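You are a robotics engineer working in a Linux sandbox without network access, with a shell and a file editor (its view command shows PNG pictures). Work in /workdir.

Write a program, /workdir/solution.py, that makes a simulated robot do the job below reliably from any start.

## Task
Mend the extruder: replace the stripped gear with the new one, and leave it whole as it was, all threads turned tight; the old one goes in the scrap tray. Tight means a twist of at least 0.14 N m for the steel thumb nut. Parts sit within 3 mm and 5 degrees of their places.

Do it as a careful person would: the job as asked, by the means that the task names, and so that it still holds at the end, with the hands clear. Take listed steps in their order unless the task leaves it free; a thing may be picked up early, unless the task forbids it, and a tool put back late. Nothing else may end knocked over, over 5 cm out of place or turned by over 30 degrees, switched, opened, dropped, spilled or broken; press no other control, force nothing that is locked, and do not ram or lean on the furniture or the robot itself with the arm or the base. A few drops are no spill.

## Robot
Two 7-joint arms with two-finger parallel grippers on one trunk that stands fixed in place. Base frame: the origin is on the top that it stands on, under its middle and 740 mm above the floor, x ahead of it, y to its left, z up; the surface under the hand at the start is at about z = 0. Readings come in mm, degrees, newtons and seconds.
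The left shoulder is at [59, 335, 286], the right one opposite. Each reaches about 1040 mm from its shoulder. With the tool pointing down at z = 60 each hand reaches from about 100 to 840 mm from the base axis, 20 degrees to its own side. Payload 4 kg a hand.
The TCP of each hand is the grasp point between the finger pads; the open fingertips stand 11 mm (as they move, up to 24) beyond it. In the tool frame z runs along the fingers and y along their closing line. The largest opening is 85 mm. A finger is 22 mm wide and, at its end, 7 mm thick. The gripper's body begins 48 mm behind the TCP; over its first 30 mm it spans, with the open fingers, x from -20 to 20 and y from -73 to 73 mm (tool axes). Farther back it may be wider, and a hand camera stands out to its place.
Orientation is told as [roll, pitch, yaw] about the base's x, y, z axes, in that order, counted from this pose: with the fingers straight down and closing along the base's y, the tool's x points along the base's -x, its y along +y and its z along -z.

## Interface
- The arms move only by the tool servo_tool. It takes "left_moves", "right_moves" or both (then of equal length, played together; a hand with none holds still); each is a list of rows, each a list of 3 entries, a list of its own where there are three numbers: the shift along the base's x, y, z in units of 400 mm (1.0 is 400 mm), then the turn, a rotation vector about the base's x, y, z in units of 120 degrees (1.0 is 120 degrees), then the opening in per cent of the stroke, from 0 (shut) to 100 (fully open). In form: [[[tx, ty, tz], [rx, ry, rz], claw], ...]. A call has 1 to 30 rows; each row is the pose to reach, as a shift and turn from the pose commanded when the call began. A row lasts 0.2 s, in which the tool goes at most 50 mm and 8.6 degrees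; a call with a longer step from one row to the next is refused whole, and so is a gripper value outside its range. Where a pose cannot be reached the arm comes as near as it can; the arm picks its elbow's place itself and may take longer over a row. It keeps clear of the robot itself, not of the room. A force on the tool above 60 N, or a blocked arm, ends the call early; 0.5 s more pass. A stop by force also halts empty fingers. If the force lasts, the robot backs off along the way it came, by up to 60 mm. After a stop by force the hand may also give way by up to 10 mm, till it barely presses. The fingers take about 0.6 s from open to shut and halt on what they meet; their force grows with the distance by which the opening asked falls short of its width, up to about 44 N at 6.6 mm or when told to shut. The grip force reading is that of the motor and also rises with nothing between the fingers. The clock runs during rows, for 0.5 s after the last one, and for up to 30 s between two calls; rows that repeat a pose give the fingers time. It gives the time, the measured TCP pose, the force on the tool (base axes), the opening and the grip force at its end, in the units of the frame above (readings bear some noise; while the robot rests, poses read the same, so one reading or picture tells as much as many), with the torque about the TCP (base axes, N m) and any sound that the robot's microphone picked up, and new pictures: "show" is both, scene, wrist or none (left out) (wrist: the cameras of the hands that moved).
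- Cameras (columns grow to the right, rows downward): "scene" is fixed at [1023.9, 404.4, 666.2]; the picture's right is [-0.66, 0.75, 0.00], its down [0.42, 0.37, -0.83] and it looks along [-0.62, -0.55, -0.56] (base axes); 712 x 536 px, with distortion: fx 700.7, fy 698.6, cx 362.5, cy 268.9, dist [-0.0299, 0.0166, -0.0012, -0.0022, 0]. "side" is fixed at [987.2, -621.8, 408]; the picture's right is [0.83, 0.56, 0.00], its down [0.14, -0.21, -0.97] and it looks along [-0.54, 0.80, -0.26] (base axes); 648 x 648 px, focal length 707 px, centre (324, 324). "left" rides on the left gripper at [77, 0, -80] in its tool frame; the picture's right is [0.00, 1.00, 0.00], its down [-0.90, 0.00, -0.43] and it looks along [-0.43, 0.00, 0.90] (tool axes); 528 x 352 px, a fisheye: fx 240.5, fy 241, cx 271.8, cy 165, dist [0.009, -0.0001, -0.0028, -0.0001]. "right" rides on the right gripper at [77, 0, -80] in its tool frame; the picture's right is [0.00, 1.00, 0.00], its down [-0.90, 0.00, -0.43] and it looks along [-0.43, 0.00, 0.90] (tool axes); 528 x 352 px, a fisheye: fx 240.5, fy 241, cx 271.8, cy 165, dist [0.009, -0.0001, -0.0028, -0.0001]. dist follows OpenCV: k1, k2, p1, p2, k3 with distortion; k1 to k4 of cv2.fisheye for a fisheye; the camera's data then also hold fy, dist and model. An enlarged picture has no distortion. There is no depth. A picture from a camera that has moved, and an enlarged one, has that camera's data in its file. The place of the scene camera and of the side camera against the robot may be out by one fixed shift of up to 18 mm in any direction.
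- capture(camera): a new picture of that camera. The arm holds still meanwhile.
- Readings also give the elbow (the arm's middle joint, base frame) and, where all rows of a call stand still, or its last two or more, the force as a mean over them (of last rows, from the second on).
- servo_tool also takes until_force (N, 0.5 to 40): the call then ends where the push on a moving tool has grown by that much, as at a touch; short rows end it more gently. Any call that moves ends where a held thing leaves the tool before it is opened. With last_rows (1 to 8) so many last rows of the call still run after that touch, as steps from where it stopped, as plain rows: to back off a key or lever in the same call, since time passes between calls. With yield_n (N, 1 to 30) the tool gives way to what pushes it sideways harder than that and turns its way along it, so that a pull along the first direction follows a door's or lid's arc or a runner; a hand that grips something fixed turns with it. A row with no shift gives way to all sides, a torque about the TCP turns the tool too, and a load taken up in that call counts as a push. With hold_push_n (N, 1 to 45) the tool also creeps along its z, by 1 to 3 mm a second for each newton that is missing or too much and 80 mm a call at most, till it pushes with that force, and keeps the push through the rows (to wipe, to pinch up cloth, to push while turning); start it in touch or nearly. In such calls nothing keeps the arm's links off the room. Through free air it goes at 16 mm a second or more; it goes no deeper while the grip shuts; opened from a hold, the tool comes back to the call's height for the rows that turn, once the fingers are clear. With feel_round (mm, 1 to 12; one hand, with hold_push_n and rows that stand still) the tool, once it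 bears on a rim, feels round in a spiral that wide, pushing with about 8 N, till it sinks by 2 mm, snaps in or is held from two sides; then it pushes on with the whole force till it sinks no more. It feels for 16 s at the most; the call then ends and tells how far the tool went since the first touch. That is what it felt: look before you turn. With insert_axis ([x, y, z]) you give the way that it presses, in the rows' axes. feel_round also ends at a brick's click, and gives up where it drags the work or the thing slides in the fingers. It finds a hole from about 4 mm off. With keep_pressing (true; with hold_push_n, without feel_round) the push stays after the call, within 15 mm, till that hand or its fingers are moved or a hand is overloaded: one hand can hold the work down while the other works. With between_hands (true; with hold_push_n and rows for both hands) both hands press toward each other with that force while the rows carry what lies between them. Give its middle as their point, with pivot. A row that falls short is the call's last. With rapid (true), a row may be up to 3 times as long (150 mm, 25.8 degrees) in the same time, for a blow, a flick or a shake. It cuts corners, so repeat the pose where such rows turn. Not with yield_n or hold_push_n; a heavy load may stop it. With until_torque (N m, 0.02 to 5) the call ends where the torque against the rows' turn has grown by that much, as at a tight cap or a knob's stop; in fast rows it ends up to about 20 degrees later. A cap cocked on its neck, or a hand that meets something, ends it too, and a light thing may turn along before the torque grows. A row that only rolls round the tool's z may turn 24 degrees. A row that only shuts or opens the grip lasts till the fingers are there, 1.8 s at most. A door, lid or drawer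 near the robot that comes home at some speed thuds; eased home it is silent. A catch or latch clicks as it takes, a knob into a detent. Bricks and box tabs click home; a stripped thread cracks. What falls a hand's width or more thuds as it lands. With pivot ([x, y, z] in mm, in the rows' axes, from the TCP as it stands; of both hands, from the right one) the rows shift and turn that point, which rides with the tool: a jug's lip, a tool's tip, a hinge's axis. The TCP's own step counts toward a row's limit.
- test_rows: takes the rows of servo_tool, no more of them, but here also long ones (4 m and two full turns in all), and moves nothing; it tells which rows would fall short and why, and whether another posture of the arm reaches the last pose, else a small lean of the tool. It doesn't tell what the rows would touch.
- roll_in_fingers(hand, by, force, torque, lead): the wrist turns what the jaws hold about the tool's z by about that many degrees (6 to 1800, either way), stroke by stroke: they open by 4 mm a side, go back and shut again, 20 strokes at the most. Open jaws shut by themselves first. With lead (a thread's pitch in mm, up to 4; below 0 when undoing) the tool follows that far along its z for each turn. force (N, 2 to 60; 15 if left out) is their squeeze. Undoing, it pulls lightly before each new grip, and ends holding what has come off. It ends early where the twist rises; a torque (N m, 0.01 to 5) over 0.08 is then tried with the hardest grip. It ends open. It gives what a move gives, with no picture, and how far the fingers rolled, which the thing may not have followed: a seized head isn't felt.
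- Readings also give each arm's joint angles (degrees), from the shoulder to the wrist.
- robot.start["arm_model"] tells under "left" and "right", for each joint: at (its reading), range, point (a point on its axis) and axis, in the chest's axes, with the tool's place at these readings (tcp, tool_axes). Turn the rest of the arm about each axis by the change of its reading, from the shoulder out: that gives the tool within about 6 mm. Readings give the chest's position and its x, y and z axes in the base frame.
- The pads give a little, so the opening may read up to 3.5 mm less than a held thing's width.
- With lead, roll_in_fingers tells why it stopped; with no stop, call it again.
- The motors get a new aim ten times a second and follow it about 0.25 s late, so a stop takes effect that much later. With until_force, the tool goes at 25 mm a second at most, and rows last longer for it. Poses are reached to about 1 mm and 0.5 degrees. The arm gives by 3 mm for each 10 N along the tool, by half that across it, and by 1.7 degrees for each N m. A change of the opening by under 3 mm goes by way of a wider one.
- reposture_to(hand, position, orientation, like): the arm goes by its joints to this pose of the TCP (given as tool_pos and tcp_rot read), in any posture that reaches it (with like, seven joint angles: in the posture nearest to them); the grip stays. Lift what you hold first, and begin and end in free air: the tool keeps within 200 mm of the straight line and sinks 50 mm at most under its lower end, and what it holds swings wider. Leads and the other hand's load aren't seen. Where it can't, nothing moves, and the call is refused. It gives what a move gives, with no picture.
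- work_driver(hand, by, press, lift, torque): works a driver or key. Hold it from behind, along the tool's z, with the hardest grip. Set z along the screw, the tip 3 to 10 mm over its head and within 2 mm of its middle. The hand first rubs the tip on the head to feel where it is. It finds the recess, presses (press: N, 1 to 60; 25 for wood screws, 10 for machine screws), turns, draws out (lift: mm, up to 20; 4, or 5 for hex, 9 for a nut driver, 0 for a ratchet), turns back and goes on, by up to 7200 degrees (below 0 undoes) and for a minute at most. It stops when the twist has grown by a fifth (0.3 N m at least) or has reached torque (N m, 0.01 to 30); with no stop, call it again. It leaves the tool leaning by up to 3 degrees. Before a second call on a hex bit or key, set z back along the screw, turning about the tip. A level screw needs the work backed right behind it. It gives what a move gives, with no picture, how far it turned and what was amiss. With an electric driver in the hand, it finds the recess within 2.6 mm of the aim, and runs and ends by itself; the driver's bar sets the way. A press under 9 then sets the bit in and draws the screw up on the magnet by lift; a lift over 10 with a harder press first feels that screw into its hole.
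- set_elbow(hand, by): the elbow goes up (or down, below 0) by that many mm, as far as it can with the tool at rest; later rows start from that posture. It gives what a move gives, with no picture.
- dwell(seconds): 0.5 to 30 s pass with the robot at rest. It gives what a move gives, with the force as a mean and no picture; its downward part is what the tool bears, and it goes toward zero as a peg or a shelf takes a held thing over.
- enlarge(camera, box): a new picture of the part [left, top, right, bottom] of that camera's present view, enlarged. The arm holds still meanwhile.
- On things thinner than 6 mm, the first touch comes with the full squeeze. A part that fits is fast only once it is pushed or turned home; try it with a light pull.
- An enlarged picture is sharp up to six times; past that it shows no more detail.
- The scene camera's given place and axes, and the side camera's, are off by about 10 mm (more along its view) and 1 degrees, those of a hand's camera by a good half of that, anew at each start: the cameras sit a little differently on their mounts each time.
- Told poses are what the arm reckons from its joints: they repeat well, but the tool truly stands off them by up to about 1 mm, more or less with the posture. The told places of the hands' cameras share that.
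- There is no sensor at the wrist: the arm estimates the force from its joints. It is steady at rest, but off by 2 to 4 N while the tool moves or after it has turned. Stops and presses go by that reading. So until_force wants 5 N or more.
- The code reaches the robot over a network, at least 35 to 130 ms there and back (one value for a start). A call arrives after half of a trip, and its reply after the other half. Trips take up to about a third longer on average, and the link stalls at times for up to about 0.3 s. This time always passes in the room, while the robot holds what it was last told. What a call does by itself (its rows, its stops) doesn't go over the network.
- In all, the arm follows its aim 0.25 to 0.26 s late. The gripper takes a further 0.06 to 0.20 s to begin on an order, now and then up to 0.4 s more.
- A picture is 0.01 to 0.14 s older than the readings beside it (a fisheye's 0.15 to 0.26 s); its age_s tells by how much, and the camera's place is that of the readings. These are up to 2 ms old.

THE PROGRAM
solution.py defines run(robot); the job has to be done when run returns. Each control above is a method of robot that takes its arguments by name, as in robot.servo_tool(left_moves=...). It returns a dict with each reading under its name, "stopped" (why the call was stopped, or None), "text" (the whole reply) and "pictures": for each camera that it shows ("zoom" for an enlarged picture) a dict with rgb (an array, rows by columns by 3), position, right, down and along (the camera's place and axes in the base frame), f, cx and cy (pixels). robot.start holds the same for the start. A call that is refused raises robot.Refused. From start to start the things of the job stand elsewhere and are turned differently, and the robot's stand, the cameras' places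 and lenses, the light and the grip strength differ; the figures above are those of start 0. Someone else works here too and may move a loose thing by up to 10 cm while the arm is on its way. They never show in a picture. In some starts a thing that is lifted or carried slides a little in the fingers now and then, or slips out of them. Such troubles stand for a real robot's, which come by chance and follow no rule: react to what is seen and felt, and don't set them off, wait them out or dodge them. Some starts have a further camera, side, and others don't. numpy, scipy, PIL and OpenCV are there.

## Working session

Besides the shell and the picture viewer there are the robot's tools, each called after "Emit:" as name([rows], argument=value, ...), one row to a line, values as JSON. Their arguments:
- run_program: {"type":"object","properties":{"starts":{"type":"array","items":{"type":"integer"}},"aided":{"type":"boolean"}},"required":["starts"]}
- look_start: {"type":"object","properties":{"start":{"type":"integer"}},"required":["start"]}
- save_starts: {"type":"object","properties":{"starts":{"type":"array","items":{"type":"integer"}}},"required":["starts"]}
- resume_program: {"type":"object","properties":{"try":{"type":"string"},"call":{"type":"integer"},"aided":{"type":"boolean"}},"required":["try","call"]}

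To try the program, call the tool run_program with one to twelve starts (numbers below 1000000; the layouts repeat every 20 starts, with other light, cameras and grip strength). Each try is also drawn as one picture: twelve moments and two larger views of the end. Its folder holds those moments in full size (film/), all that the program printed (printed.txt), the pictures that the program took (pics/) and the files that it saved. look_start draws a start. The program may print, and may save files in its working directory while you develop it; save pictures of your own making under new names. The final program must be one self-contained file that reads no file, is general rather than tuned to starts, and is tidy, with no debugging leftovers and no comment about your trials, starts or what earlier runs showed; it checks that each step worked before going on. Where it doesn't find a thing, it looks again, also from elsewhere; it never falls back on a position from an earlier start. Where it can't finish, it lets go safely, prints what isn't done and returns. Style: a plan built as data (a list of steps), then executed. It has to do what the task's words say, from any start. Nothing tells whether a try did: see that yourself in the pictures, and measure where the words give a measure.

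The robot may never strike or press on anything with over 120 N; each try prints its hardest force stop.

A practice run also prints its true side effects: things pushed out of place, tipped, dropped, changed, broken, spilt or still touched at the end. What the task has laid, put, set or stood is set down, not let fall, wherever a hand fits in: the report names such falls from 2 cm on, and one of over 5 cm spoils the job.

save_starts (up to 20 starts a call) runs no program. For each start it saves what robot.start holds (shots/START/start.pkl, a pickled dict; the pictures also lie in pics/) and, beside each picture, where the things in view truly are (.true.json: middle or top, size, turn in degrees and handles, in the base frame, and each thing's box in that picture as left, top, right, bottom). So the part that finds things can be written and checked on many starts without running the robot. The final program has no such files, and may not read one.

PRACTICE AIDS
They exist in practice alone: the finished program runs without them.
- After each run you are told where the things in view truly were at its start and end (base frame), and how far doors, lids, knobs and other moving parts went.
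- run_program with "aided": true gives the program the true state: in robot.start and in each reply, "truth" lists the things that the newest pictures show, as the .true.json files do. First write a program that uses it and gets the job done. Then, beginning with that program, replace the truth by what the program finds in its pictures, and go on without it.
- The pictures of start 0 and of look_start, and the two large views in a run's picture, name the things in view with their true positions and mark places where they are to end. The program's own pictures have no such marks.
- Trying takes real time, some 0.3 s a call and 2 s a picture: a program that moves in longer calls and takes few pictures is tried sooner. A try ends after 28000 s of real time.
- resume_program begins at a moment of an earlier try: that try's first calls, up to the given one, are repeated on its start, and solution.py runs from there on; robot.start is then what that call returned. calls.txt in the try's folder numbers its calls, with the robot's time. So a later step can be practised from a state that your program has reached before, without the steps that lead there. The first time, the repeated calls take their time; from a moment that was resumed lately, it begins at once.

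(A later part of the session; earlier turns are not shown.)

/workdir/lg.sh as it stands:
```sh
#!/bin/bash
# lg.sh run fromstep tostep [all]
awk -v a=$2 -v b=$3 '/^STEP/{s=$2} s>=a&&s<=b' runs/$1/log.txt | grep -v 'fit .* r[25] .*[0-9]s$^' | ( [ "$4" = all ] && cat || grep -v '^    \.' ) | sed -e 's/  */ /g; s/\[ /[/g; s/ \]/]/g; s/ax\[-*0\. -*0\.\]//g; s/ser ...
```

Emit:
run_program(starts=[31,32,33,34,35,36,37,38,39,40,42,43], aided=true)

```text
start 31: the program ran to its end; ended at 805 s after 356 calls; force stops 0; side effects: none; picture: runs/031_start31/film.png
truly, at the start (base frame, mm): new gear middle [558.0, -87.0, 18.0], turned 1.0 degrees; gear housing middle [540.0, -1.0, 66.0], turned 90.0 degrees; housing cover middle [540.0, 0.0, 81.0], turned 90.0 degrees; steel thumb nut middle [554.0, -39.0, 92.0], turned 90.0 degrees; steel thumb nut middle [526.0, 39.0, 92.0], turned 90.0 degrees; scrap tray top [513.0, 134.0, 13.0], turned 35.0 degrees; scrap tray middle [513.0, 134.0, 20.0], turned 35.0 degrees; extruder motor middle [540.0, 0.0, 53.0], turned 90.0 degrees; extruder project board middle [540.0, 0.0, 25.0], turned 90.0 degrees; extruder leaflet middle [243.0, 20.0, 133.0], turned 98.0 degrees; yellow patch plug middle [438.0, -378.0, 14.0], turned 90.0 degrees; blue t-shirt middle [323.0, 473.0, 34.0], its own corners (two of the hem, then the upper outer ends) [[324.0, 542.0, 2.0], [323.0, 486.0, 1.0], [230.0, 445.0, 1.0], [405.0, 532.0, 5.0]], the middle of its top edge [318.0, 382.0, 2.0], 21% lying open; yellow patch lead middle [305.0, -378.0, 12.0]
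truly, at the end (base frame, mm): new gear middle [540.0, 12.0, 66.0], turned -2.0 degrees; gear housing middle [540.0, -1.0, 66.0], turned 90.0 degrees; housing cover middle [541.0, -1.0, 81.0], turned 90.0 degrees; steel thumb nut middle [554.0, -39.0, 92.0], turned 88.0 degrees; steel thumb nut middle [526.0, 39.0, 92.0], turned 86.0 degrees; stripped gear middle [511.0, 127.0, 22.0], turned 104.0 degrees; scrap tray top [513.0, 134.0, 13.0], turned 35.0 degrees; extruder motor middle [540.0, 0.0, 53.0], turned 90.0 degrees; extruder project board middle [540.0, 0.0, 25.0], turned 90.0 degrees; scrap tray middle [513.0, 134.0, 20.0], turned 35.0 degrees; blue t-shirt middle [323.0, 473.0, 34.0], its own corners (two of the hem, then the upper outer ends) [[324.0, 542.0, 2.0], [323.0, 486.0, 1.0], [230.0, 445.0, 1.0], [405.0, 532.0, 5.0]], the middle of its top edge [318.0, 382.0, 2.0], 21% lying open; extruder leaflet middle [243.0, 20.0, 133.0], turned 98.0 degrees; yellow patch plug middle [438.0, -378.0, 14.0], turned 90.0 degrees; yellow patch lead middle [305.0, -378.0, 12.0]
done 356 804.7

start 32: the program ran to its end; ended at 818 s after 358 calls; force stops 0; side effects: none; picture: runs/031_start32/film.png
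truly, at the start (base frame, mm): new gear middle [654.0, -76.0, 18.0], turned 78.0 degrees; gear housing middle [590.0, -51.0, 66.0], turned 90.0 degrees; housing cover middle [590.0, -50.0, 81.0], turned 90.0 degrees; steel thumb nut middle [604.0, -89.0, 92.0], turned 90.0 degrees; steel thumb nut middle [576.0, -11.0, 92.0], turned 90.0 degrees; scrap tray top [532.0, 78.0, 13.0], turned -27.0 degrees; yellow patch plug middle [488.0, -428.0, 14.0], turned 90.0 degrees; scrap tray middle [532.0, 78.0, 20.0], turned -27.0 degrees; yellow patch lead middle [355.0, -428.0, 12.0]; extruder leaflet middle [296.0, -74.0, 133.0], turned 86.0 degrees; extruder motor middle [590.0, -50.0, 53.0], turned 90.0 degrees; extruder project board middle [590.0, -50.0, 25.0], turned 90.0 degrees; patch lead board middle [355.0, -528.0, 5.0], turned 90.0 degrees; yellow patch plug middle [222.0, -428.0, 14.0], turned 90.0 degrees; blue t-shirt middle [373.0, 423.0, 34.0], its own corners (two of the hem, then the upper outer ends) [[374.0, 492.0, 2.0], [373.0, 436.0, 1.0], [280.0, 395.0, 1.0], [455.0, 482.0, 5.0]], the middle of its top edge [368.0, 332.0, 2.0], 21% lying open
truly, at the end (base frame, mm): new gear middle [590.0, -38.0, 66.0], turned 154.0 degrees; gear housing middle [590.0, -51.0, 66.0], turned 90.0 degrees; housing cover middle [590.0, -50.0, 81.0], turned 90.0 degrees; steel thumb nut middle [604.0, -89.0, 92.0], turned 68.0 degrees; steel thumb nut middle [576.0, -11.0, 92.0], turned 71.0 degrees; stripped gear middle [541.0, 69.0, 22.0], turned 88.0 degrees; scrap tray top [532.0, 78.0, 13.0], turned -27.0 degrees; extruder motor middle [590.0, -50.0, 53.0], turned 90.0 degrees; extruder project board middle [590.0, -50.0, 25.0], turned 90.0 degrees; scrap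 tray middle [532.0, 78.0, 20.0], turned -27.0 degrees; extruder leaflet middle [296.0, -74.0, 133.0], turned 86.0 degrees; blue t-shirt middle [373.0, 423.0, 34.0], its own corners (two of the hem, then the upper outer ends) [[374.0, 492.0, 2.0], [373.0, 436.0, 1.0], [280.0, 395.0, 1.0], [455.0, 482.0, 5.0]], the middle of its top edge [368.0, 332.0, 2.0], 21% lying open; yellow patch plug middle [488.0, -428.0, 14.0], turned 90.0 degrees; yellow patch lead middle [355.0, -428.0, 12.0]
done 358 818.2

start 33: the program ran to its end; ended at 818 s after 375 calls; force stops 0; side effects: none; picture: runs/031_start33/film.png
truly, at the start (base frame, mm): new gear middle [670.0, -131.0, 9.0], turned 46.0 degrees; gear housing middle [490.0, -51.0, 66.0], turned 90.0 degrees; housing cover middle [490.0, -50.0, 81.0], turned 90.0 degrees; steel thumb nut middle [504.0, -89.0, 92.0], turned 90.0 degrees; steel thumb nut middle [476.0, -11.0, 92.0], turned 90.0 degrees; scrap tray top [415.0, 115.0, 13.0], turned 90.0 degrees; scrap tray middle [415.0, 115.0, 20.0], turned 90.0 degrees; extruder motor middle [490.0, -50.0, 53.0], turned 90.0 degrees; extruder project board middle [490.0, -50.0, 25.0], turned 90.0 degrees; extruder leaflet middle [194.0, -25.0, 133.0], turned 87.0 degrees; yellow patch plug middle [388.0, -428.0, 14.0], turned 90.0 degrees; blue t-shirt middle [273.0, 423.0, 34.0], its own corners (two of the hem, then the upper outer ends) [[274.0, 492.0, 2.0], [273.0, 436.0, 1.0], [180.0, 395.0, 1.0], [355.0, 482.0, 5.0]], the middle of its top edge [268.0, 332.0, 2.0], 21% lying open; yellow patch lead middle [255.0, -428.0, 12.0]
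truly, at the end (base frame, mm): new gear middle [490.0, -38.0, 66.0], turned 53.0 degrees; gear housing middle [490.0, -51.0, 66.0], turned 90.0 degrees; housing cover middle [490.0, -50.0, 81.0], turned 91.0 degrees; steel thumb nut middle [504.0, -89.0, 92.0], turned 78.0 degrees; steel thumb nut middle [476.0, -11.0, 92.0], turned 82.0 degrees; stripped gear middle [420.0, 104.0, 22.0], turned 148.0 degrees; scrap tray top [415.0, 115.0, 13.0], turned 90.0 degrees; extruder motor middle [490.0, -50.0, 53.0], turned 90.0 degrees; extruder project board middle [490.0, -50.0, 25.0], turned 90.0 degrees; blue t-shirt middle [273.0, 423.0, 34.0], its own corners (two of the hem, then the upper outer ends) [[274.0, 492.0, 2.0], [273.0, 436.0, 1.0], [180.0, 395.0, 1.0], [355.0, 482.0, 5.0]], the middle of its top edge [268.0, 332.0, 2.0], 21% lying open; extruder leaflet middle [194.0, -25.0, 133.0], turned 87.0 degrees; scrap tray middle [415.0, 115.0, 20.0], turned 90.0 degrees; yellow patch plug middle [388.0, -428.0, 14.0], turned 90.0 degrees; yellow patch lead middle [255.0, -428.0, 12.0]
put the cover back: a move was cut short (stopped in row 7 (right hand): the held thing left the tool; the commanded pose is now the measured one)
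done 375 817.7

start 34: the program ran to its end; ended at 848 s after 397 calls; force stops 0; side effects: none; picture: runs/031_start34/film.png
truly, at the start (base frame, mm): new gear middle [519.0, -138.0, 18.0], turned 175.0 degrees; gear housing middle [490.0, -51.0, 66.0], turned 90.0 degrees; housing cover middle [490.0, -50.0, 81.0], turned 90.0 degrees; steel thumb nut middle [504.0, -89.0, 92.0], turned 90.0 degrees; steel thumb nut middle [476.0, -11.0, 92.0], turned 90.0 degrees; scrap tray top [415.0, 115.0, 13.0], turned 90.0 degrees; scrap tray middle [415.0, 115.0, 20.0], turned 90.0 degrees; extruder motor middle [490.0, -50.0, 53.0], turned 90.0 degrees; extruder leaflet middle [216.0, -25.0, 133.0], turned 88.0 degrees; extruder project board middle [490.0, -50.0, 25.0], turned 90.0 degrees; yellow patch plug middle [388.0, -428.0, 14.0], turned 90.0 degrees; blue t-shirt middle [273.0, 423.0, 34.0], its own corners (two of the hem, then the upper outer ends) [[273.0, 492.0, 2.0], [273.0, 436.0, 1.0], [179.0, 396.0, 1.0], [355.0, 483.0, 5.0]], the middle of its top edge [268.0, 332.0, 2.0], 21% lying open
truly, at the end (base frame, mm): new gear middle [490.0, -38.0, 66.0], turned 164.0 degrees; gear housing middle [490.0, -51.0, 66.0], turned 90.0 degrees; housing cover middle [490.0, -50.0, 81.0], turned 90.0 degrees; steel thumb nut middle [504.0, -89.0, 92.0], turned 83.0 degrees; steel thumb nut middle [476.0, -11.0, 92.0], turned 85.0 degrees; stripped gear middle [420.0, 103.0, 22.0], turned 176.0 degrees; scrap tray top [415.0, 115.0, 13.0], turned 90.0 degrees; extruder motor middle [490.0, -50.0, 53.0], turned 90.0 degrees; extruder project board middle [490.0, -50.0, 25.0], turned 90.0 degrees; extruder leaflet middle [216.0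, -25.0, 133.0], turned 88.0 degrees; blue t-shirt middle [273.0, 423.0, 34.0], its own corners (two of the hem, then the upper outer ends) [[273.0, 492.0, 2.0], [273.0, 436.0, 1.0], [179.0, 396.0, 1.0], [355.0, 483.0, 5.0]], the middle of its top edge [268.0, 332.0, 2.0], 21% lying open; scrap tray middle [415.0, 115.0, 20.0], turned 90.0 degrees; yellow patch plug middle [388.0, -428.0, 14.0], turned 90.0 degrees; yellow patch lead middle [255.0, -428.0, 12.0]
find the scrap tray: the tray is not to be seen
done 397 848.4

start 35: the program ran to its end; ended at 857 s after 371 calls; force stops 0; side effects: none; picture: runs/031_start35/film.png
truly, at the start (base frame, mm): new gear middle [690.0, -142.0, 18.0], turned 147.0 degrees; gear housing middle [590.0, 49.0, 66.0], turned 90.0 degrees; housing cover middle [590.0, 50.0, 81.0], turned 90.0 degrees; steel thumb nut middle [604.0, 11.0, 92.0], turned 90.0 degrees; steel thumb nut middle [576.0, 89.0, 92.0], turned 90.0 degrees; scrap tray top [596.0, 187.0, 13.0], turned -124.0 degrees; extruder leaflet middle [306.0, 9.0, 133.0], turned 96.0 degrees; scrap tray middle [596.0, 187.0, 20.0], turned -124.0 degrees; extruder motor middle [590.0, 50.0, 53.0], turned 90.0 degrees; extruder project board middle [590.0, 50.0, 25.0], turned 90.0 degrees; yellow patch plug middle [488.0, -328.0, 14.0], turned 90.0 degrees; yellow patch lead middle [355.0, -328.0, 12.0]; blue t-shirt middle [373.0, 523.0, 34.0], its own corners (two of the hem, then the upper outer ends) [[374.0, 592.0, 2.0], [373.0, 536.0, 1.0], [280.0, 495.0, 1.0], [455.0, 582.0, 5.0]], the middle of its top edge [368.0, 432.0, 2.0], 21% lying open; yellow patch plug middle [222.0, -328.0, 14.0], turned 90.0 degrees; patch lead board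 middle [355.0, -428.0, 5.0], turned 90.0 degrees
truly, at the end (base frame, mm): new gear middle [590.0, 61.0, 66.0], turned 155.0 degrees; gear housing middle [590.0, 49.0, 66.0], turned 90.0 degrees; housing cover middle [590.0, 50.0, 81.0], turned 90.0 degrees; steel thumb nut middle [604.0, 11.0, 92.0], turned 64.0 degrees; steel thumb nut middle [576.0, 89.0, 92.0], turned 82.0 degrees; stripped gear middle [592.0, 175.0, 22.0], turned 104.0 degrees; scrap tray top [596.0, 187.0, 13.0], turned -124.0 degrees; extruder motor middle [590.0, 50.0, 53.0], turned 91.0 degrees; extruder project board middle [590.0, 50.0, 25.0], turned 90.0 degrees; extruder leaflet middle [306.0, 9.0, 133.0], turned 96.0 degrees; scrap tray middle [596.0, 187.0, 20.0], turned -124.0 degrees; blue t-shirt middle [373.0, 523.0, 34.0], its own corners (two of the hem, then the upper outer ends) [[374.0, 592.0, 2.0], [373.0, 536.0, 1.0], [280.0, 495.0, 1.0], [455.0, 582.0, 5.0]], the middle of its top edge [368.0, 432.0, 2.0], 21% lying open; yellow patch plug middle [488.0, -328.0, 14.0], turned 90.0 degrees; yellow patch lead middle [355.0, -328.0, 12.0]
done 371 857.0

start 36: the program ran to its end; ended at 842 s after 419 calls; force stops 0; side effects: none; picture: runs/031_start36/film.png
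truly, at the start (base frame, mm): new gear middle [540.0, -25.0, 18.0], turned 93.0 degrees; gear housing middle [540.0, -151.0, 66.0], turned 90.0 degrees; housing cover middle [540.0, -150.0, 81.0], turned 90.0 degrees; steel thumb nut middle [554.0, -189.0, 92.0], turned 90.0 degrees; steel thumb nut middle [526.0, -111.0, 92.0], turned 90.0 degrees; scrap tray top [435.0, -146.0, 13.0], turned -76.0 degrees; extruder leaflet middle [266.0, -169.0, 133.0], turned 92.0 degrees; scrap tray middle [435.0, -146.0, 20.0], turned -76.0 degrees; extruder motor middle [540.0, -150.0, 53.0], turned 90.0 degrees; extruder project board middle [540.0, -150.0, 25.0], turned 90.0 degrees; yellow patch plug middle [438.0, -528.0, 14.0], turned 90.0 degrees; yellow patch lead middle [305.0, -528.0, 12.0]; blue t-shirt middle [323.0, 323.0, 34.0], its own corners (two of the hem, then the upper outer ends) [[323.0, 392.0, 2.0], [323.0, 336.0, 1.0], [229.0, 296.0, 1.0], [405.0, 383.0, 5.0]], the middle of its top edge [318.0, 232.0, 2.0], 21% lying open
truly, at the end (base frame, mm): new gear middle [540.0, -139.0, 66.0], turned 97.0 degrees; gear housing middle [540.0, -152.0, 66.0], turned 90.0 degrees; housing cover middle [540.0, -151.0, 81.0], turned 90.0 degrees; steel thumb nut middle [554.0, -189.0, 92.0], turned 90.0 degrees; steel thumb nut middle [526.0, -111.0, 92.0], turned 87.0 degrees; stripped gear middle [441.0, -147.0, 22.0], turned 28.0 degrees; scrap tray top [435.0, -146.0, 13.0], turned -76.0 degrees; extruder motor middle [540.0, -150.0, 53.0], turned 90.0 degrees; extruder project board middle [540.0, -150.0, 25.0], turned 90.0 degrees; scrap tray middle [435.0, -146.0, 20.0], turned -76.0 degrees; extruder leaflet middle [266.0, -169.0, 133.0], turned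 92.0 degrees; blue t-shirt middle [323.0, 323.0, 34.0], its own corners (two of the hem, then the upper outer ends) [[323.0, 392.0, 2.0], [323.0, 336.0, 1.0], [229.0, 296.0, 1.0], [405.0, 383.0, 5.0]], the middle of its top edge [318.0, 232.0, 2.0], 21% lying open; yellow patch plug middle [438.0, -528.0, 14.0], turned 90.0 degrees; yellow patch lead middle [305.0, -528.0, 12.0]
take off the cover: a move was cut short (stopped in row 5 (right hand): the held thing left the tool; the commanded pose is now the measured one)
done 419 842.2

start 37: the program ran to its end; ended at 856 s after 395 calls; force stops 0; side effects: none; picture: runs/031_start37/film.png
truly, at the start (base frame, mm): new gear middle [643.0, -241.0, 14.0], turned -144.0 degrees; gear housing middle [490.0, -51.0, 66.0], turned 90.0 degrees; housing cover middle [490.0, -50.0, 81.0], turned 90.0 degrees; steel thumb nut middle [504.0, -89.0, 92.0], turned 90.0 degrees; steel thumb nut middle [476.0, -11.0, 92.0], turned 90.0 degrees; scrap tray top [415.0, 115.0, 13.0], turned 90.0 degrees; scrap tray middle [415.0, 115.0, 20.0], turned 90.0 degrees; extruder motor middle [490.0, -50.0, 53.0], turned 90.0 degrees; extruder project board middle [490.0, -50.0, 25.0], turned 90.0 degrees; extruder leaflet middle [209.0, -51.0, 133.0], turned 97.0 degrees; yellow patch plug middle [388.0, -428.0, 14.0], turned 90.0 degrees; blue t-shirt middle [273.0, 423.0, 34.0], its own corners (two of the hem, then the upper outer ends) [[273.0, 492.0, 2.0], [273.0, 436.0, 1.0], [179.0, 396.0, 1.0], [355.0, 483.0, 5.0]], the middle of its top edge [268.0, 332.0, 2.0], 21% lying open; yellow patch lead middle [255.0, -428.0, 12.0]
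truly, at the end (base frame, mm): new gear middle [490.0, -38.0, 66.0], turned 124.0 degrees; gear housing middle [490.0, -51.0, 66.0], turned 90.0 degrees; housing cover middle [490.0, -50.0, 81.0], turned 90.0 degrees; steel thumb nut middle [503.0, -89.0, 92.0], turned 83.0 degrees; steel thumb nut middle [476.0, -11.0, 92.0], turned 84.0 degrees; stripped gear middle [420.0, 104.0, 22.0], turned 28.0 degrees; scrap tray top [415.0, 115.0, 13.0], turned 90.0 degrees; extruder motor middle [490.0, -50.0, 53.0], turned 90.0 degrees; extruder project board middle [490.0, -50.0, 25.0], turned 90.0 degrees; extruder leaflet middle [209.0, -51.0, 133.0], turned 97.0 degrees; blue t-shirt middle [273.0, 423.0, 34.0], its own corners (two of the hem, then the upper outer ends) [[273.0, 492.0, 2.0], [273.0, 436.0, 1.0], [179.0, 396.0, 1.0], [355.0, 483.0, 5.0]], the middle of its top edge [268.0, 332.0, 2.0], 21% lying open; scrap tray middle [415.0, 115.0, 20.0], turned 90.0 degrees; yellow patch plug middle [388.0, -428.0, 14.0], turned 90.0 degrees; yellow patch lead middle [255.0, -428.0, 12.0]
done 395 855.9

start 38: the program ran to its end; ended at 856 s after 387 calls; force stops 0; side effects: none; picture: runs/031_start38/film.png
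truly, at the start (base frame, mm): new gear middle [689.0, -32.0, 18.0], turned -1.0 degrees; gear housing middle [590.0, -51.0, 66.0], turned 90.0 degrees; housing cover middle [590.0, -50.0, 81.0], turned 90.0 degrees; steel thumb nut middle [604.0, -89.0, 92.0], turned 90.0 degrees; steel thumb nut middle [576.0, -11.0, 92.0], turned 90.0 degrees; scrap tray top [569.0, 86.0, 13.0], turned 8.0 degrees; extruder leaflet middle [296.0, -58.0, 133.0], turned 82.0 degrees; scrap tray middle [569.0, 86.0, 20.0], turned 8.0 degrees; extruder motor middle [590.0, -50.0, 53.0], turned 90.0 degrees; blue t-shirt middle [373.0, 423.0, 34.0], its own corners (two of the hem, then the upper outer ends) [[374.0, 492.0, 2.0], [373.0, 436.0, 1.0], [280.0, 395.0, 1.0], [455.0, 482.0, 5.0]], the middle of its top edge [368.0, 332.0, 2.0], 21% lying open; extruder project board middle [590.0, -50.0, 25.0], turned 90.0 degrees; yellow patch plug middle [488.0, -428.0, 14.0], turned 90.0 degrees; yellow patch lead middle [355.0, -428.0, 12.0]
truly, at the end (base frame, mm): new gear middle [589.0, -38.0, 66.0], turned -2.0 degrees; gear housing middle [591.0, -52.0, 66.0], turned 90.0 degrees; housing cover middle [590.0, -51.0, 81.0], turned 90.0 degrees; steel thumb nut middle [604.0, -89.0, 92.0], turned 85.0 degrees; steel thumb nut middle [576.0, -11.0, 92.0], turned 87.0 degrees; stripped gear middle [570.0, 81.0, 22.0], turned 88.0 degrees; scrap tray top [569.0, 86.0, 13.0], turned 8.0 degrees; extruder motor middle [590.0, -50.0, 53.0], turned 90.0 degrees; extruder project board middle [590.0, -50.0, 25.0], turned 90.0 degrees; scrap tray middle [569.0, 86.0, 20.0], turned 8.0 degrees; extruder leaflet middle [296.0, -58.0, 133.0], turned 82.0 degrees; blue t-shirt middle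 [373.0, 423.0, 34.0], its own corners (two of the hem, then the upper outer ends) [[374.0, 492.0, 2.0], [373.0, 436.0, 1.0], [280.0, 395.0, 1.0], [455.0, 482.0, 5.0]], the middle of its top edge [368.0, 332.0, 2.0], 21% lying open; yellow patch plug middle [488.0, -428.0, 14.0], turned 90.0 degrees; yellow patch lead middle [355.0, -428.0, 12.0]
screw the second thumb nut tight: the second nut does not lie as it was seen
done 387 855.9

start 39: the program ran to its end; ended at 845 s after 377 calls; force stops 0; side effects: none; picture: runs/031_start39/film.png
truly, at the start (base frame, mm): new gear middle [645.0, -192.0, 18.0], turned -89.0 degrees; gear housing middle [540.0, -1.0, 66.0], turned 90.0 degrees; housing cover middle [540.0, 0.0, 81.0], turned 90.0 degrees; steel thumb nut middle [554.0, -39.0, 92.0], turned 90.0 degrees; steel thumb nut middle [526.0, 39.0, 92.0], turned 90.0 degrees; scrap tray top [465.0, 165.0, 13.0], turned 90.0 degrees; extruder leaflet middle [263.0, -9.0, 133.0], turned 93.0 degrees; scrap tray middle [465.0, 165.0, 20.0], turned 90.0 degrees; extruder motor middle [540.0, 0.0, 53.0], turned 90.0 degrees; extruder project board middle [540.0, 0.0, 25.0], turned 90.0 degrees; blue t-shirt middle [323.0, 473.0, 34.0], its own corners (two of the hem, then the upper outer ends) [[323.0, 542.0, 2.0], [323.0, 486.0, 1.0], [229.0, 446.0, 1.0], [405.0, 533.0, 5.0]], the middle of its top edge [318.0, 382.0, 2.0], 21% lying open; yellow patch lead middle [305.0, -378.0, 12.0]; yellow patch plug middle [438.0, -378.0, 14.0], turned 90.0 degrees
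truly, at the end (base frame, mm): new gear middle [540.0, 12.0, 66.0], turned -94.0 degrees; gear housing middle [541.0, -1.0, 66.0], turned 90.0 degrees; housing cover middle [540.0, -1.0, 81.0], turned 89.0 degrees; steel thumb nut middle [554.0, -39.0, 92.0], turned 87.0 degrees; steel thumb nut middle [526.0, 39.0, 92.0], turned 85.0 degrees; stripped gear middle [471.0, 153.0, 22.0], turned 27.0 degrees; scrap tray top [465.0, 165.0, 13.0], turned 90.0 degrees; extruder motor middle [540.0, 0.0, 53.0], turned 89.0 degrees; extruder project board middle [540.0, 0.0, 25.0], turned 90.0 degrees; extruder leaflet middle [263.0, -9.0, 133.0], turned 93.0 degrees; blue t-shirt middle [323.0, 473.0, 34.0], its own corners (two of the hem, then the upper outer ends) [[323.0, 542.0, 2.0], [323.0, 486.0, 1.0], [229.0, 446.0, 1.0], [405.0, 533.0, 5.0]], the middle of its top edge [318.0, 382.0, 2.0], 21% lying open; scrap tray middle [465.0, 165.0, 20.0], turned 90.0 degrees; yellow patch plug middle [438.0, -378.0, 14.0], turned 90.0 degrees; yellow patch lead middle [305.0, -378.0, 12.0]
done 377 844.7

start 40: the program ran to its end; ended at 865 s after 390 calls; force stops 0; side effects: none; picture: runs/031_start40/film.png
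truly, at the start (base frame, mm): new gear middle [606.0, 15.0, 18.0], turned -72.0 degrees; gear housing middle [540.0, -1.0, 66.0], turned 90.0 degrees; housing cover middle [540.0, 0.0, 81.0], turned 90.0 degrees; steel thumb nut middle [554.0, -39.0, 92.0], turned 90.0 degrees; steel thumb nut middle [526.0, 39.0, 92.0], turned 90.0 degrees; scrap tray top [432.0, 20.0, 13.0], turned 67.0 degrees; yellow patch plug middle [438.0, -378.0, 14.0], turned 90.0 degrees; extruder motor middle [540.0, 0.0, 53.0], turned 90.0 degrees; extruder leaflet middle [246.0, 30.0, 133.0], turned 86.0 degrees; yellow patch lead middle [305.0, -378.0, 12.0]; extruder project board middle [540.0, 0.0, 25.0], turned 90.0 degrees; scrap tray middle [432.0, 20.0, 20.0], turned 67.0 degrees; patch lead board middle [305.0, -478.0, 5.0], turned 90.0 degrees; blue t-shirt middle [323.0, 473.0, 34.0], its own corners (two of the hem, then the upper outer ends) [[323.0, 542.0, 2.0], [323.0, 486.0, 1.0], [229.0, 446.0, 1.0], [405.0, 533.0, 5.0]], the middle of its top edge [318.0, 382.0, 2.0], 21% lying open
truly, at the end (base frame, mm): new gear middle [539.0, 12.0, 66.0], turned 3.0 degrees; gear housing middle [540.0, 0.0, 66.0], turned 90.0 degrees; housing cover middle [540.0, 1.0, 81.0], turned 90.0 degrees; steel thumb nut middle [554.0, -39.0, 92.0], turned 85.0 degrees; steel thumb nut middle [525.0, 39.0, 92.0], turned 8.0 degrees; stripped gear middle [438.0, 21.0, 22.0], turned 134.0 degrees; scrap tray top [432.0, 20.0, 13.0], turned 66.0 degrees; extruder motor middle [540.0, 0.0, 53.0], turned 91.0 degrees; extruder project board middle [540.0, 0.0, 25.0], turned 90.0 degrees; scrap tray middle [432.0, 20.0, 20.0], turned 66.0 degrees; blue t-shirt middle [323.0, 473.0,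 34.0], its own corners (two of the hem, then the upper outer ends) [[323.0, 542.0, 2.0], [323.0, 486.0, 1.0], [229.0, 446.0, 1.0], [405.0, 533.0, 5.0]], the middle of its top edge [318.0, 382.0, 2.0], 21% lying open; extruder leaflet middle [246.0, 30.0, 133.0], turned 86.0 degrees; yellow patch plug middle [438.0, -378.0, 14.0], turned 90.0 degrees; yellow patch lead middle [305.0, -378.0, 12.0]
screw the second thumb nut tight: the second nut does not lie as it was seen
screw the second thumb nut tight: the second nut cannot be made out in the fingers
done 390 865.0

start 42: the program ran to its end; ended at 831 s after 365 calls; force stops 0; side effects: none; picture: runs/031_start42/film.png
truly, at the start (base frame, mm): new gear middle [553.0, -64.0, 18.0], turned -76.0 degrees; gear housing middle [590.0, 49.0, 66.0], turned 90.0 degrees; housing cover middle [590.0, 50.0, 81.0], turned 90.0 degrees; steel thumb nut middle [604.0, 11.0, 92.0], turned 90.0 degrees; steel thumb nut middle [576.0, 89.0, 92.0], turned 90.0 degrees; scrap tray top [515.0, 215.0, 13.0], turned 90.0 degrees; scrap tray middle [515.0, 215.0, 20.0], turned 90.0 degrees; extruder leaflet middle [300.0, 13.0, 133.0], turned 80.0 degrees; extruder motor middle [590.0, 50.0, 53.0], turned 90.0 degrees; blue t-shirt middle [373.0, 523.0, 34.0], its own corners (two of the hem, then the upper outer ends) [[374.0, 592.0, 2.0], [373.0, 536.0, 1.0], [280.0, 495.0, 1.0], [455.0, 582.0, 5.0]], the middle of its top edge [368.0, 432.0, 2.0], 21% lying open; extruder project board middle [590.0, 50.0, 25.0], turned 90.0 degrees; yellow patch plug middle [488.0, -328.0, 14.0], turned 90.0 degrees; yellow patch lead middle [355.0, -328.0, 12.0]; yellow patch plug middle [222.0, -328.0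, 14.0], turned 90.0 degrees
truly, at the end (base frame, mm): new gear middle [590.0, 61.0, 66.0], turned -67.0 degrees; gear housing middle [591.0, 49.0, 66.0], turned 89.0 degrees; housing cover middle [591.0, 49.0, 81.0], turned 89.0 degrees; steel thumb nut middle [604.0, 11.0, 92.0], turned 78.0 degrees; steel thumb nut middle [576.0, 89.0, 92.0], turned 78.0 degrees; stripped gear middle [518.0, 203.0, 22.0], turned 134.0 degrees; scrap tray top [515.0, 215.0, 13.0], turned 90.0 degrees; extruder motor middle [590.0, 50.0, 53.0], turned 90.0 degrees; extruder project board middle [590.0, 50.0, 25.0], turned 90.0 degrees; extruder leaflet middle [300.0, 13.0, 133.0], turned 80.0 degrees; scrap tray middle [515.0, 215.0, 20.0], turned 90.0 degrees; blue t-shirt middle [373.0, 523.0, 34.0], its own corners (two of the hem, then the upper outer ends) [[374.0, 592.0, 2.0], [373.0, 536.0, 1.0], [280.0, 495.0, 1.0], [455.0, 582.0, 5.0]], the middle of its top edge [368.0, 432.0, 2.0], 21% lying open; yellow patch plug middle [488.0, -328.0, 14.0], turned 90.0 degrees; yellow patch lead middle [355.0, -328.0, 12.0]
done 365 831.2

start 43: the program ran to its end; ended at 841 s after 382 calls; force stops 0; side effects: none; picture: runs/031_start43/film.png
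truly, at the start (base frame, mm): new gear middle [697.0, -70.0, 14.0], turned 88.0 degrees; gear housing middle [540.0, 49.0, 66.0], turned 90.0 degrees; housing cover middle [540.0, 50.0, 81.0], turned 90.0 degrees; steel thumb nut middle [554.0, 11.0, 92.0], turned 90.0 degrees; steel thumb nut middle [526.0, 89.0, 92.0], turned 90.0 degrees; scrap tray top [515.0, 185.0, 13.0], turned 104.0 degrees; scrap tray middle [515.0, 185.0, 20.0], turned 104.0 degrees; yellow patch plug middle [438.0, -328.0, 14.0], turned 90.0 degrees; extruder motor middle [540.0, 50.0, 53.0], turned 90.0 degrees; extruder project board middle [540.0, 50.0, 25.0], turned 90.0 degrees; yellow patch lead middle [305.0, -328.0, 12.0]; extruder leaflet middle [262.0, 21.0, 133.0], turned 88.0 degrees; patch lead board middle [305.0, -428.0, 5.0], turned 90.0 degrees; blue t-shirt middle [323.0, 523.0, 34.0], its own corners (two of the hem, then the upper outer ends) [[324.0, 592.0, 2.0], [323.0, 536.0, 1.0], [230.0, 495.0, 1.0], [405.0, 582.0, 5.0]], the middle of its top edge [318.0, 432.0, 2.0], 21% lying open; yellow patch plug middle [172.0, -328.0, 14.0], turned 90.0 degrees
truly, at the end (base frame, mm): new gear middle [539.0, 61.0, 66.0], turned -28.0 degrees; gear housing middle [540.0, 48.0, 66.0], turned 90.0 degrees; housing cover middle [540.0, 49.0, 81.0], turned 90.0 degrees; steel thumb nut middle [554.0, 10.0, 92.0], turned 88.0 degrees; steel thumb nut middle [525.0, 88.0, 92.0], turned 88.0 degrees; stripped gear middle [517.0, 174.0, 22.0], turned 59.0 degrees; scrap tray top [515.0, 185.0, 13.0], turned 104.0 degrees; extruder motor middle [540.0, 49.0, 53.0], turned 90.0 degrees; extruder project board middle [540.0, 50.0, 25.0], turned 90.0 degrees; extruder leaflet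 middle [262.0, 21.0, 133.0], turned 88.0 degrees; scrap tray middle [515.0, 185.0, 20.0], turned 104.0 degrees; blue t-shirt middle [323.0, 523.0, 34.0], its own corners (two of the hem, then the upper outer ends) [[324.0, 592.0, 2.0], [323.0, 536.0, 1.0], [230.0, 495.0, 1.0], [405.0, 582.0, 5.0]], the middle of its top edge [318.0, 432.0, 2.0], 21% lying open; yellow patch plug middle [438.0, -328.0, 14.0], turned 90.0 degrees; yellow patch lead middle [305.0, -328.0, 12.0]
done 382 841.4
```

```bash
cd /workdir; W=110 ./lg.sh 031_start34 1 1 | awk '/r10|MEAS|!!/ || / s0\.[4-9]/' | head -50; echo ====; W=170 ./lg.sh 031_start40 11 11 | grep -v "fit " | head -30; echo ====; W=100 ./lg.sh 031_start36 0 0 | grep "r10\|STEP" | head -20
```

```text
 fit 37 tray r6 [496.98 -45.07 9.] y-2.6  s0.44 L0 0.1s
 fit 43 tray r6 [589.95 124.34 9.] y-0.1  s0.42 L0 0.2s
 fit 43 tray r6 [580.03 134.37 9.] y90.0  s0.40 L0 0.1s
 fit 43 tray r6 [589.94 124.35 9.] y179.9  s0.41 L0 0.1s
 fit 43 tray r6 [581.1 221.16 9.] y0.3  s0.45 L0 0.1s
 fit 46 tray r6 [415.16 116.5 9.] y-0.1  s0.87 L0 0.1s
 fit 46 tray r6 [415.16 116.48 9.] y179.9  s0.88 L0 0.1s
 fit 46 tray r6 [415.13 91.54 9.] y-0.1  s0.46 L0 0.1s
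 fit 46 tray r6 [415.13 92.31 9.] y180.0  s0.47 L0 0.1s
 fit 46 tray r6 [402.97 135.81 9.] y89.8  s0.48 L0 0.1s
 fit 46 tray r6 [402.87 105.63 9.] y89.9  s0.48 L0 0.1s
 fit 46 tray r6 [414.71 119.29 9.] y4.7  s0.60 L0 0.1s
 fit 46 tray r6 [419.44 117.06 9.] y171.3  s0.43 L0 0.1s
 fit 47 tray r10 [415.05 115.19 8.27] y179.9  s0.81 L0 0.1s
 fit 49 tray r10 [415.15 122.95 9.73] y180.0  s0.71 L0 0.4s
 MEASURE 49 tray L0 [415.06 115.25 9.] y180.0  s0.00 [([415.0, 115.0, 20.0], 90.0, 0, [9.0, 31.0])]
 fit 52 tray r6 [589.48 -224.89 9.] y-0.1  s0.45 L0 0.1s
 fit 52 tray r6 [579.47 -234.87 9.] y89.9  s0.41 L0 0.1s
 fit 52 tray r6 [589.48 -224.9 9.] y179.9  s0.44 L0 0.1s
 fit 55 tray r6 [392.96 -223.72 9.] y-0.1  s0.42 L0 0.1s
 fit 55 tray r6 [392.96 -223.73 9.] y179.9  s0.44 L0 0.1s
 fit 55 tray r6 [402.93 -233.73 9.] y89.9  s0.40 L0 0.1s
!! find the scrap tray: the tray is not to be seen
 fit 58 tray r6 [431.89 -2.5 86.] y179.5  s0.40 L0 0.1s
 fit 67 tray r6 [589.99 124.54 9.] y-0.2  s0.42 L0 0.1s
 fit 67 tray r6 [580.03 134.62 9.] y89.8  s0.40 L0 0.1s
 fit 67 tray r6 [590. 124.35 9.] y179.7  s0.42 L0 0.1s
 fit 70 tray r6 [415.23 116.54 9.] y-0.1  s0.87 L0 0.1s
 fit 70 tray r6 [415.25 116.54 9.] y179.9  s0.87 L0 0.1s
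 fit 70 tray r6 [415.24 92.05 9.] y-0.0  s0.46 L0 0.1s
 fit 70 tray r6 [415.22 91.54 9.] y179.9  s0.47 L0 0.1s
 fit 70 tray r6 [403.14 135.81 9.] y89.9  s0.49 L0 0.1s
 fit 70 tray r6 [403.11 105.69 9.] y89.9  s0.48 L0 0.1s
 fit 70 tray r6 [414.63 119.36 9.] y4.7  s0.59 L0 0.1s
 fit 70 tray r6 [419.47 118.91 9.] y171.2  s0.41 L0 0.1s
 fit 71 tray r10 [415.26 115.23 8.45] y-0.1  s0.81 L0 0.1s
 fit 71 tray r6 [415.24 116.2 8.87] y-0.1  s0.79 L0 0.4s
 fit 71 tray r6 [415.24 116.21 8.9] y179.9  s0.79 L0 0.4s
 fit 73 tray r10 [415.03 115.75 9.19] y0.0  s0.75 L0 0.5s
 fit 73 tray r6 [415.03 115.75 9.2] y0.0  s0.75 L0 0.4s
 fit 73 tray r6 [414.45 115.72 9.56] y179.7  s0.75 L0 0.4s
 MEASURE 73 tray L0 [414.77 115.71 9.] y179.7  s0.75 [([415.0, 115.0, 20.0], 90.0, 0, [9.0, 31.0])]
====
STEP 11 screw the second thumb nut tight call 258 t 497.1 cpu 24
 MEASURE 261 cover L0 [540. 1.75 77.] y-0.0  s0.92 [([540.0, 1.0, 82.0], 90.0, 0, [77.0, 86.0])]
 POSTS second nut [525.23 40.44 86.] y-0.0  seat [526.03 40.75 86.] y-0.0  last [525.23 40.44 0.] y-0.0  s0.83
 MEASURE 264 second nut L0 [660.42 -20.34 9.] y-0.1  s0.70 [([481.0, -100.0, 16.0], 129.0, 0, [9.0, 22.0]), ([661.0, -21.0, 16.0], 128.0, 0, [9.0, 22.0])]
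!! screw the second thumb nut tight: the second nut does not lie as it was seen
 MEASURE 270 cover L0 [540.21 1.5 77.] y-0.0  s0.91 [([540.0, 1.0, 82.0], 90.0, 0, [77.0, 86.0])]
 POSTS second nut [525.32 40.31 86.] y-0.0  seat [526.24 40.5 86.] y-0.0  last [525.32 40.31 0.] y-0.0  s0.84
 MEASURE 273 second nut L0 [650.07 -21.38 9.] y-0.0  s0.14 [([481.0, -100.0, 16.0], 129.0, 0, [9.0, 22.0]), ([602.0, -38.0, 16.0], 127.0, 0, [9.0, 22.0])]
 MEASURE 278 second nut L0 [602.37 -36.81 9.] y0.2  s0.69 [([481.0, -100.0, 16.0], 129.0, 0, [9.0, 22.0]), ([602.0, -38.0, 16.0], 127.0, 0, [9.0, 22.0])]
 FEEL short 0.22
 PICK second nut True [-1.99 -2.82 -26.12] y15.0 ax[-0.1 0.] [([481.0, -100.0, 16.0], 129.0, 0, [9.0, 22.0]), ([602.0, -37.0, 16.0], 127.0, 0, [9.0, 22.0])]
!! screw the second thumb nut tight: the second nut cannot be made out in the fingers
 FEEL short 0.19
 MEASURE 299 cover L0 [539.98 1.55 77.] y-0.0  s0.92 [([540.0, 1.0, 82.0], 90.0, 0, [77.0, 86.0])]
 POSTS second nut [525.23 40.36 86.] y-0.0  seat [525.99 40.55 86.] y-0.0  last [525.23 40.36 0.] y-0.0  s0.81
 MEASURE 302 second nut L0 [662.91 0.16 9.] y-75.1  s0.73 [([481.0, -100.0, 16.0], 129.0, 0, [9.0, 22.0]), ([663.0, -1.0, 16.0], 52.0, 0, [9.0, 22.0])]
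 FEEL short -0.19
 PICK second nut True [-0.13 -0.26 -25.66] y14.9 ax[-0.1 -0.1] [([481.0, -100.0, 16.0], 129.0, 0, [9.0, 22.0]), ([663.0, -1.0, 16.0], 52.0, 0, [9.0, 22.0])]
 steady 312 second nut [-0.13 -0.26 -25.66] y14.9 ax[-0.1 -0.1] free [525.26 40.11 100.59] y-75.2 ax[-0.2 0.3] s0.80 now [525.38 40.48 100.94] y-75.1 ax[-0.2 -0.] [([481.
 FEEL short -0.26
 SEAT second nut True [526.1 39.67 86.07] y15.8  [([481.0, -100.0, 16.0], 129.0, 0, [9.0, 22.0]), ([527.0, 39.0, 92.0], 6.0, 0, [86.0, 99.0])]
====
STEP 0 find the extruder call 2 t 2.2 cpu 0
 fit 8 cover r10 [479.34 -119.85 74.07] y23.3  s0.13 L0 0.3s
 fit 9 cover r10 [561.34 -142.78 75.46] y-1.7 ax[-15. 31.6] s0.31 L0 0.4s
 fit 10 cover r10 [539.26 -91.65 78.54] y92.5  s0.23 L0 0.4s
 fit 14 cover r10 [544.73 -136.76 75.11] y-3.5  s0.31 L0 0.3s
 fit 15 cover r10 [572.31 -143.69 78.] y4.3 ax[-32.1 26.9] s0.38 L0 0.3s
 fit 16 cover r10 [484.17 -121.65 82.43] y16.1 ax[-28.7 -4.2] s0.31 L0 0.2s
 fit 20 cover r10 [548.78 -134.5 85.18] y-0.3  s0.42 L0 0.3s
 fit 21 cover r10 [528.94 -125.56 74.45] y163.0  s0.14 L0 0.3s
 fit 22 cover r10 [454.86 -76.74 74.96] y94.1  s0.18 L0 0.3s
 fit 26 cover r10 [538.99 -103.65 80.29] y92.6  s0.26 L0 0.2s
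 fit 27 cover r10 [538.64 -104.02 79.03] y92.1  s0.24 L0 0.2s
 fit 28 cover r10 [531.6 -122.51 73.93] y88.6  s0.21 L0 0.3s
 fit 31 cover r10 [337.09 -40.67 78.06] y1.4 ax[-19.3 -0.2] s0.59 L0 0.2s
 fit 35 cover r10 [322.75 -34.58 74.58] y1.4  s0.50 L0 0.2s
 fit 36 cover r10 [322.56 -34.78 74.29] y-178.5  s0.49 L0 0.2s
 fit 37 cover r10 [323.86 -33.54 77.3] y177.0 ax[4.7 -9.7] s0.51 L0 0.3s
 fit 41 cover r10 [343.65 -38.11 76.98] y1.4  s0.43 L0 0.3s
 fit 42 cover r10 [343.13 -28.99 74.67] y2.0  s0.40 L0 0.3s
 fit 43 cover r10 [343.34 -30.04 76.84] y-178.6  s0.40 L0 0.3s
```

```bash
cd /workdir && cat sv.py dv.py; grep -n "fit 28[0-9]\|fit 29[0-3]" runs/031_start40/log.txt | cut -c1-120; python sv.py 031_start34 47 49 73 && cp pics/a.png pics/b.png; grep -n -B12 "cannot be made" runs/031_start40/log.txt | sed -e 's/  */ /g' | cut -c1-150
```

```text
from dv import *
import sys
W=views(sys.argv[1]);ns=[int(a) for a in sys.argv[2:]] or list(W)
ns=[n for n in ns if n in W]
viz.tile([cv2.imdecode(W[n]['jpg'],1) for n in ns],'pics/a.png',5 if len(ns)<21 else 8,320 if len(ns)<21 else 200,[str(n) for n in ns])
import pickle,time,viz,glob
for f in ('a_head','b_models','c_vision','d_arm','e_bench','f_job'): exec(open(f'/workdir/src/{f}.py').read())
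np.set_printoptions(precision=2,suppress=True,linewidth=200)
def draw(view,items,crop=True,fine=True,size=600):
    im=view.rgb.astype(np.uint8);pts=[view.project(fr,view.edges(sh,fr,fine)[0]) for sh,fr in items]
    allp=np.vstack(pts+[np.zeros((0,2))])
    if crop and len(allp)>3:
        c=(allp.min(0)+allp.max(0))/2;h=(allp.max(0)-allp.min(0)).max()*.6+8
    else: c=np.array([264,264]);h=264
    k=size/(2*h);M=np.array([[k,0,size/2-k*c[0]],[0,k,size/2-k*c[1]]])
    im=cv2.warpAffine(im,M,(size,size),flags=cv2.INTER_CUBIC)
    for p,col in zip(pts,[(0,255,0),(0,128,255),(255,0,255),(255,255,0)]*5):
        for q in p@M[:,:2].T+M[:,2]: cv2.circle(im,(int(q[0]*16),int(q[1]*16)),20,col,-1,cv2.LINE_AA,4)
    return im
def desc(f):
    fr=f.frame if hasattr(f,'frame') else f
    return '%s yaw %.2f axis %s %s'%(fr[:3,3],yaw_of(fr),np.degrees(fr[:2,2]),'score %.2f'%f.score if hasattr(f,'score') else '')
def resid(view,shape,fr):
    out=[]
    for i,p in enumerate(shape):
        sh=[Prism(**dict(q.__dict__,weight=1.0*(j==i))) for j,q in enumerate(shape)]
        e=view.edges(sh,fr)
        if len(e[0])<5: out.append('-');continue
        f,n,t=view.trace(e,fr,0.7);u=view.project(fr,e[0])
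        nn=np.cross(e[1],[0,0,1.]);vert=np.abs(e[1][:,2])>.9;nn[vert]=unit((e[0][vert]-[p.x,p.y,0])*[1,1,0])
        g=((view.project(fr,e[0]+.1*nn)-u)*n).sum(1)/.1;d=((f-u)*n).sum(1)/g;ok=t>.4*e[2]
        if ok.sum()<5: out.append('-');continue
        x=least_squares(lambda x:(d-x[0]-nn[:,:2]@x[1:])[ok],np.zeros(3),loss='cauchy',f_scale=.1).x
        out.append('%d:%s'%(i,x))
    return ' '.join(out)
def views(run):
    f=open(glob.glob(f'/workdir/runs/{run}/views.pkl')[0],'rb');out={}
    while True:
        try: d=pickle.load(f)
        except EOFError: return out
        out[d['n']]=d
def mk(d):
    return View(dict(rgb=cv2.imdecode(d['jpg'],1),f=d['f'],cx=d['cx'],cy=d['cy']),d['tool'],d['mount'],finger_shape(d['op']))
def bench(d):
    b=Job.__new__(Job);b.parts=list_parts();b.motor,b.tray=b.parts['motor'],b.parts['tray']
    for k,f in d['frames'].items(): b.parts[k].frame=f
    for k,(l,fa) in d.get('lies',{}).items(): b.parts[k].lie=b.parts[k].lies[l];b.parts[k].fallen=fa
    b.held=d['held'] and b.parts[d['held']];b.hold=d['hold'];b.cruise_z=CRUISE_Z;b.felt=[]
    return b
390:   fit 282 second nut r3 [602.06 -37.37   9.  ] y0.2 ax[0. 0.] s0.43 L0 0.1s
394:   fit 285 second nut r2 [599.96 -39.47   9.  ] y0.2 ax[0. 0.] s0.00 L0 0.0s
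388- . 280 servo t521.7 [601.9 -36.7 134.3] [ -0.1 0.1 -14.7] F [-0.8 2.7 -3.4] Tz -0.24 op 34.8 0.1 j [ 8 60 -53 59 45 79 112] ('d', [0.1, 55.5, -0.0
389- . 281 servo t523.8 [602.5 -37.3 51.8] [ -0.1 0.1 -14.7] F [-0.9 2.8 -2.5] Tz -0.25 op 34.8 0.1 j [ 8 65 -50 64 48 70 110] ('d', [0.2, -0.0, -82.2
390- fit 282 second nut r3 [602.06 -37.37 9. ] y0.2 ax[0. 0.] s0.43 L0 0.1s
391- . 283 servo t526.1 [602.5 -36.9 35. ] [ -0.1 0.1 -14.7] F [-0.1 1. -1.5] Tz -0.05 op 34.8 0.1 j [ 8 67 -50 65 49 69 109] ('d', [-0.4, -0.4, -17.1
392- FEEL short 0.22
393- . 284 servo t527.4 [602.5 -36.9 35.1] [ -0.1 0.1 -14.7] F [-0.1 1.3 -1.4] Tz -0.08 op 21.5 31.8 j [ 8 67 -50 65 49 69 109] ('d', [0.0, 0.0, 0.0],
394- fit 285 second nut r2 [599.96 -39.47 9. ] y0.2 ax[0. 0.] s0.00 L0 0.0s
395- PICK second nut True [ -1.99 -2.82 -26.12] y15.0 ax[-0.1 0. ] [([481.0, -100.0, 16.0], 129.0, 0, [9.0, 22.0]), ([602.0, -37.0, 16.0], 127.0, 0, [
396- . 286 servo t529.6 [602.4 -37.8 138.2] [ -0.1 0.1 -14.7] F [-0.2 -0.4 -3. ] Tz 0.02 op 21.5 31.3 j [ 8 60 -53 59 44 79 113] ('d', [0.0, 0.0, 103.
397- . 287 servo t531.2 [602.4 -36.5 139.1] [ 0.2 -0.1 -89.9] F [-0.3 -3.4 0.2] Tz 0.07 op 21.5 31.0 j [29 50 1 60 -1 70 62] ('d', [0.0, 0.0, 0.0], -7
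398- . 288 servo t532.8 [528.3 38.9 138.4] [ 0. 0. -89.9] F [ 1.9 -3.5 1. ] Tz 0.26 op 21.5 31.9 j [38 47 1 66 0 67 52] ('d', [-74.1, 75.8, -0.0], 0) 
399- . 289 servo t534.0 [528.3 38.8 127.1] [ 0.2 0.2 -89.9] F [ 0.6 -4.8 1.9] Tz 0.38 op 21.5 31.4 j [38 47 1 68 0 64 52] ('d', [-0.1, -0.2, -11.1], 0
400:!! screw the second thumb nut tight: the second nut cannot be made out in the fingers
```

View /workdir/pics/b.png

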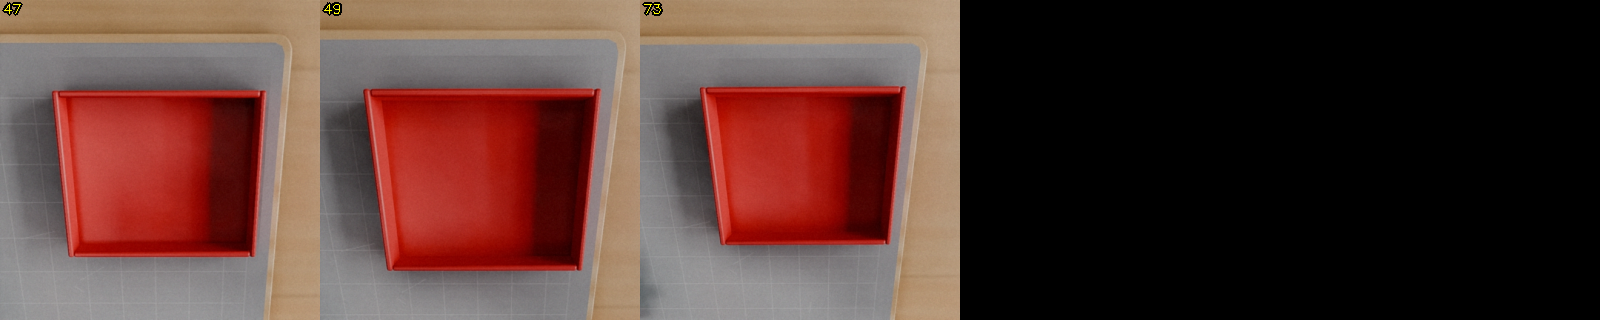

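```bash
cd /workdir && python sv.py 031_start40 278 282 285 290
```

```text
(no output)
```

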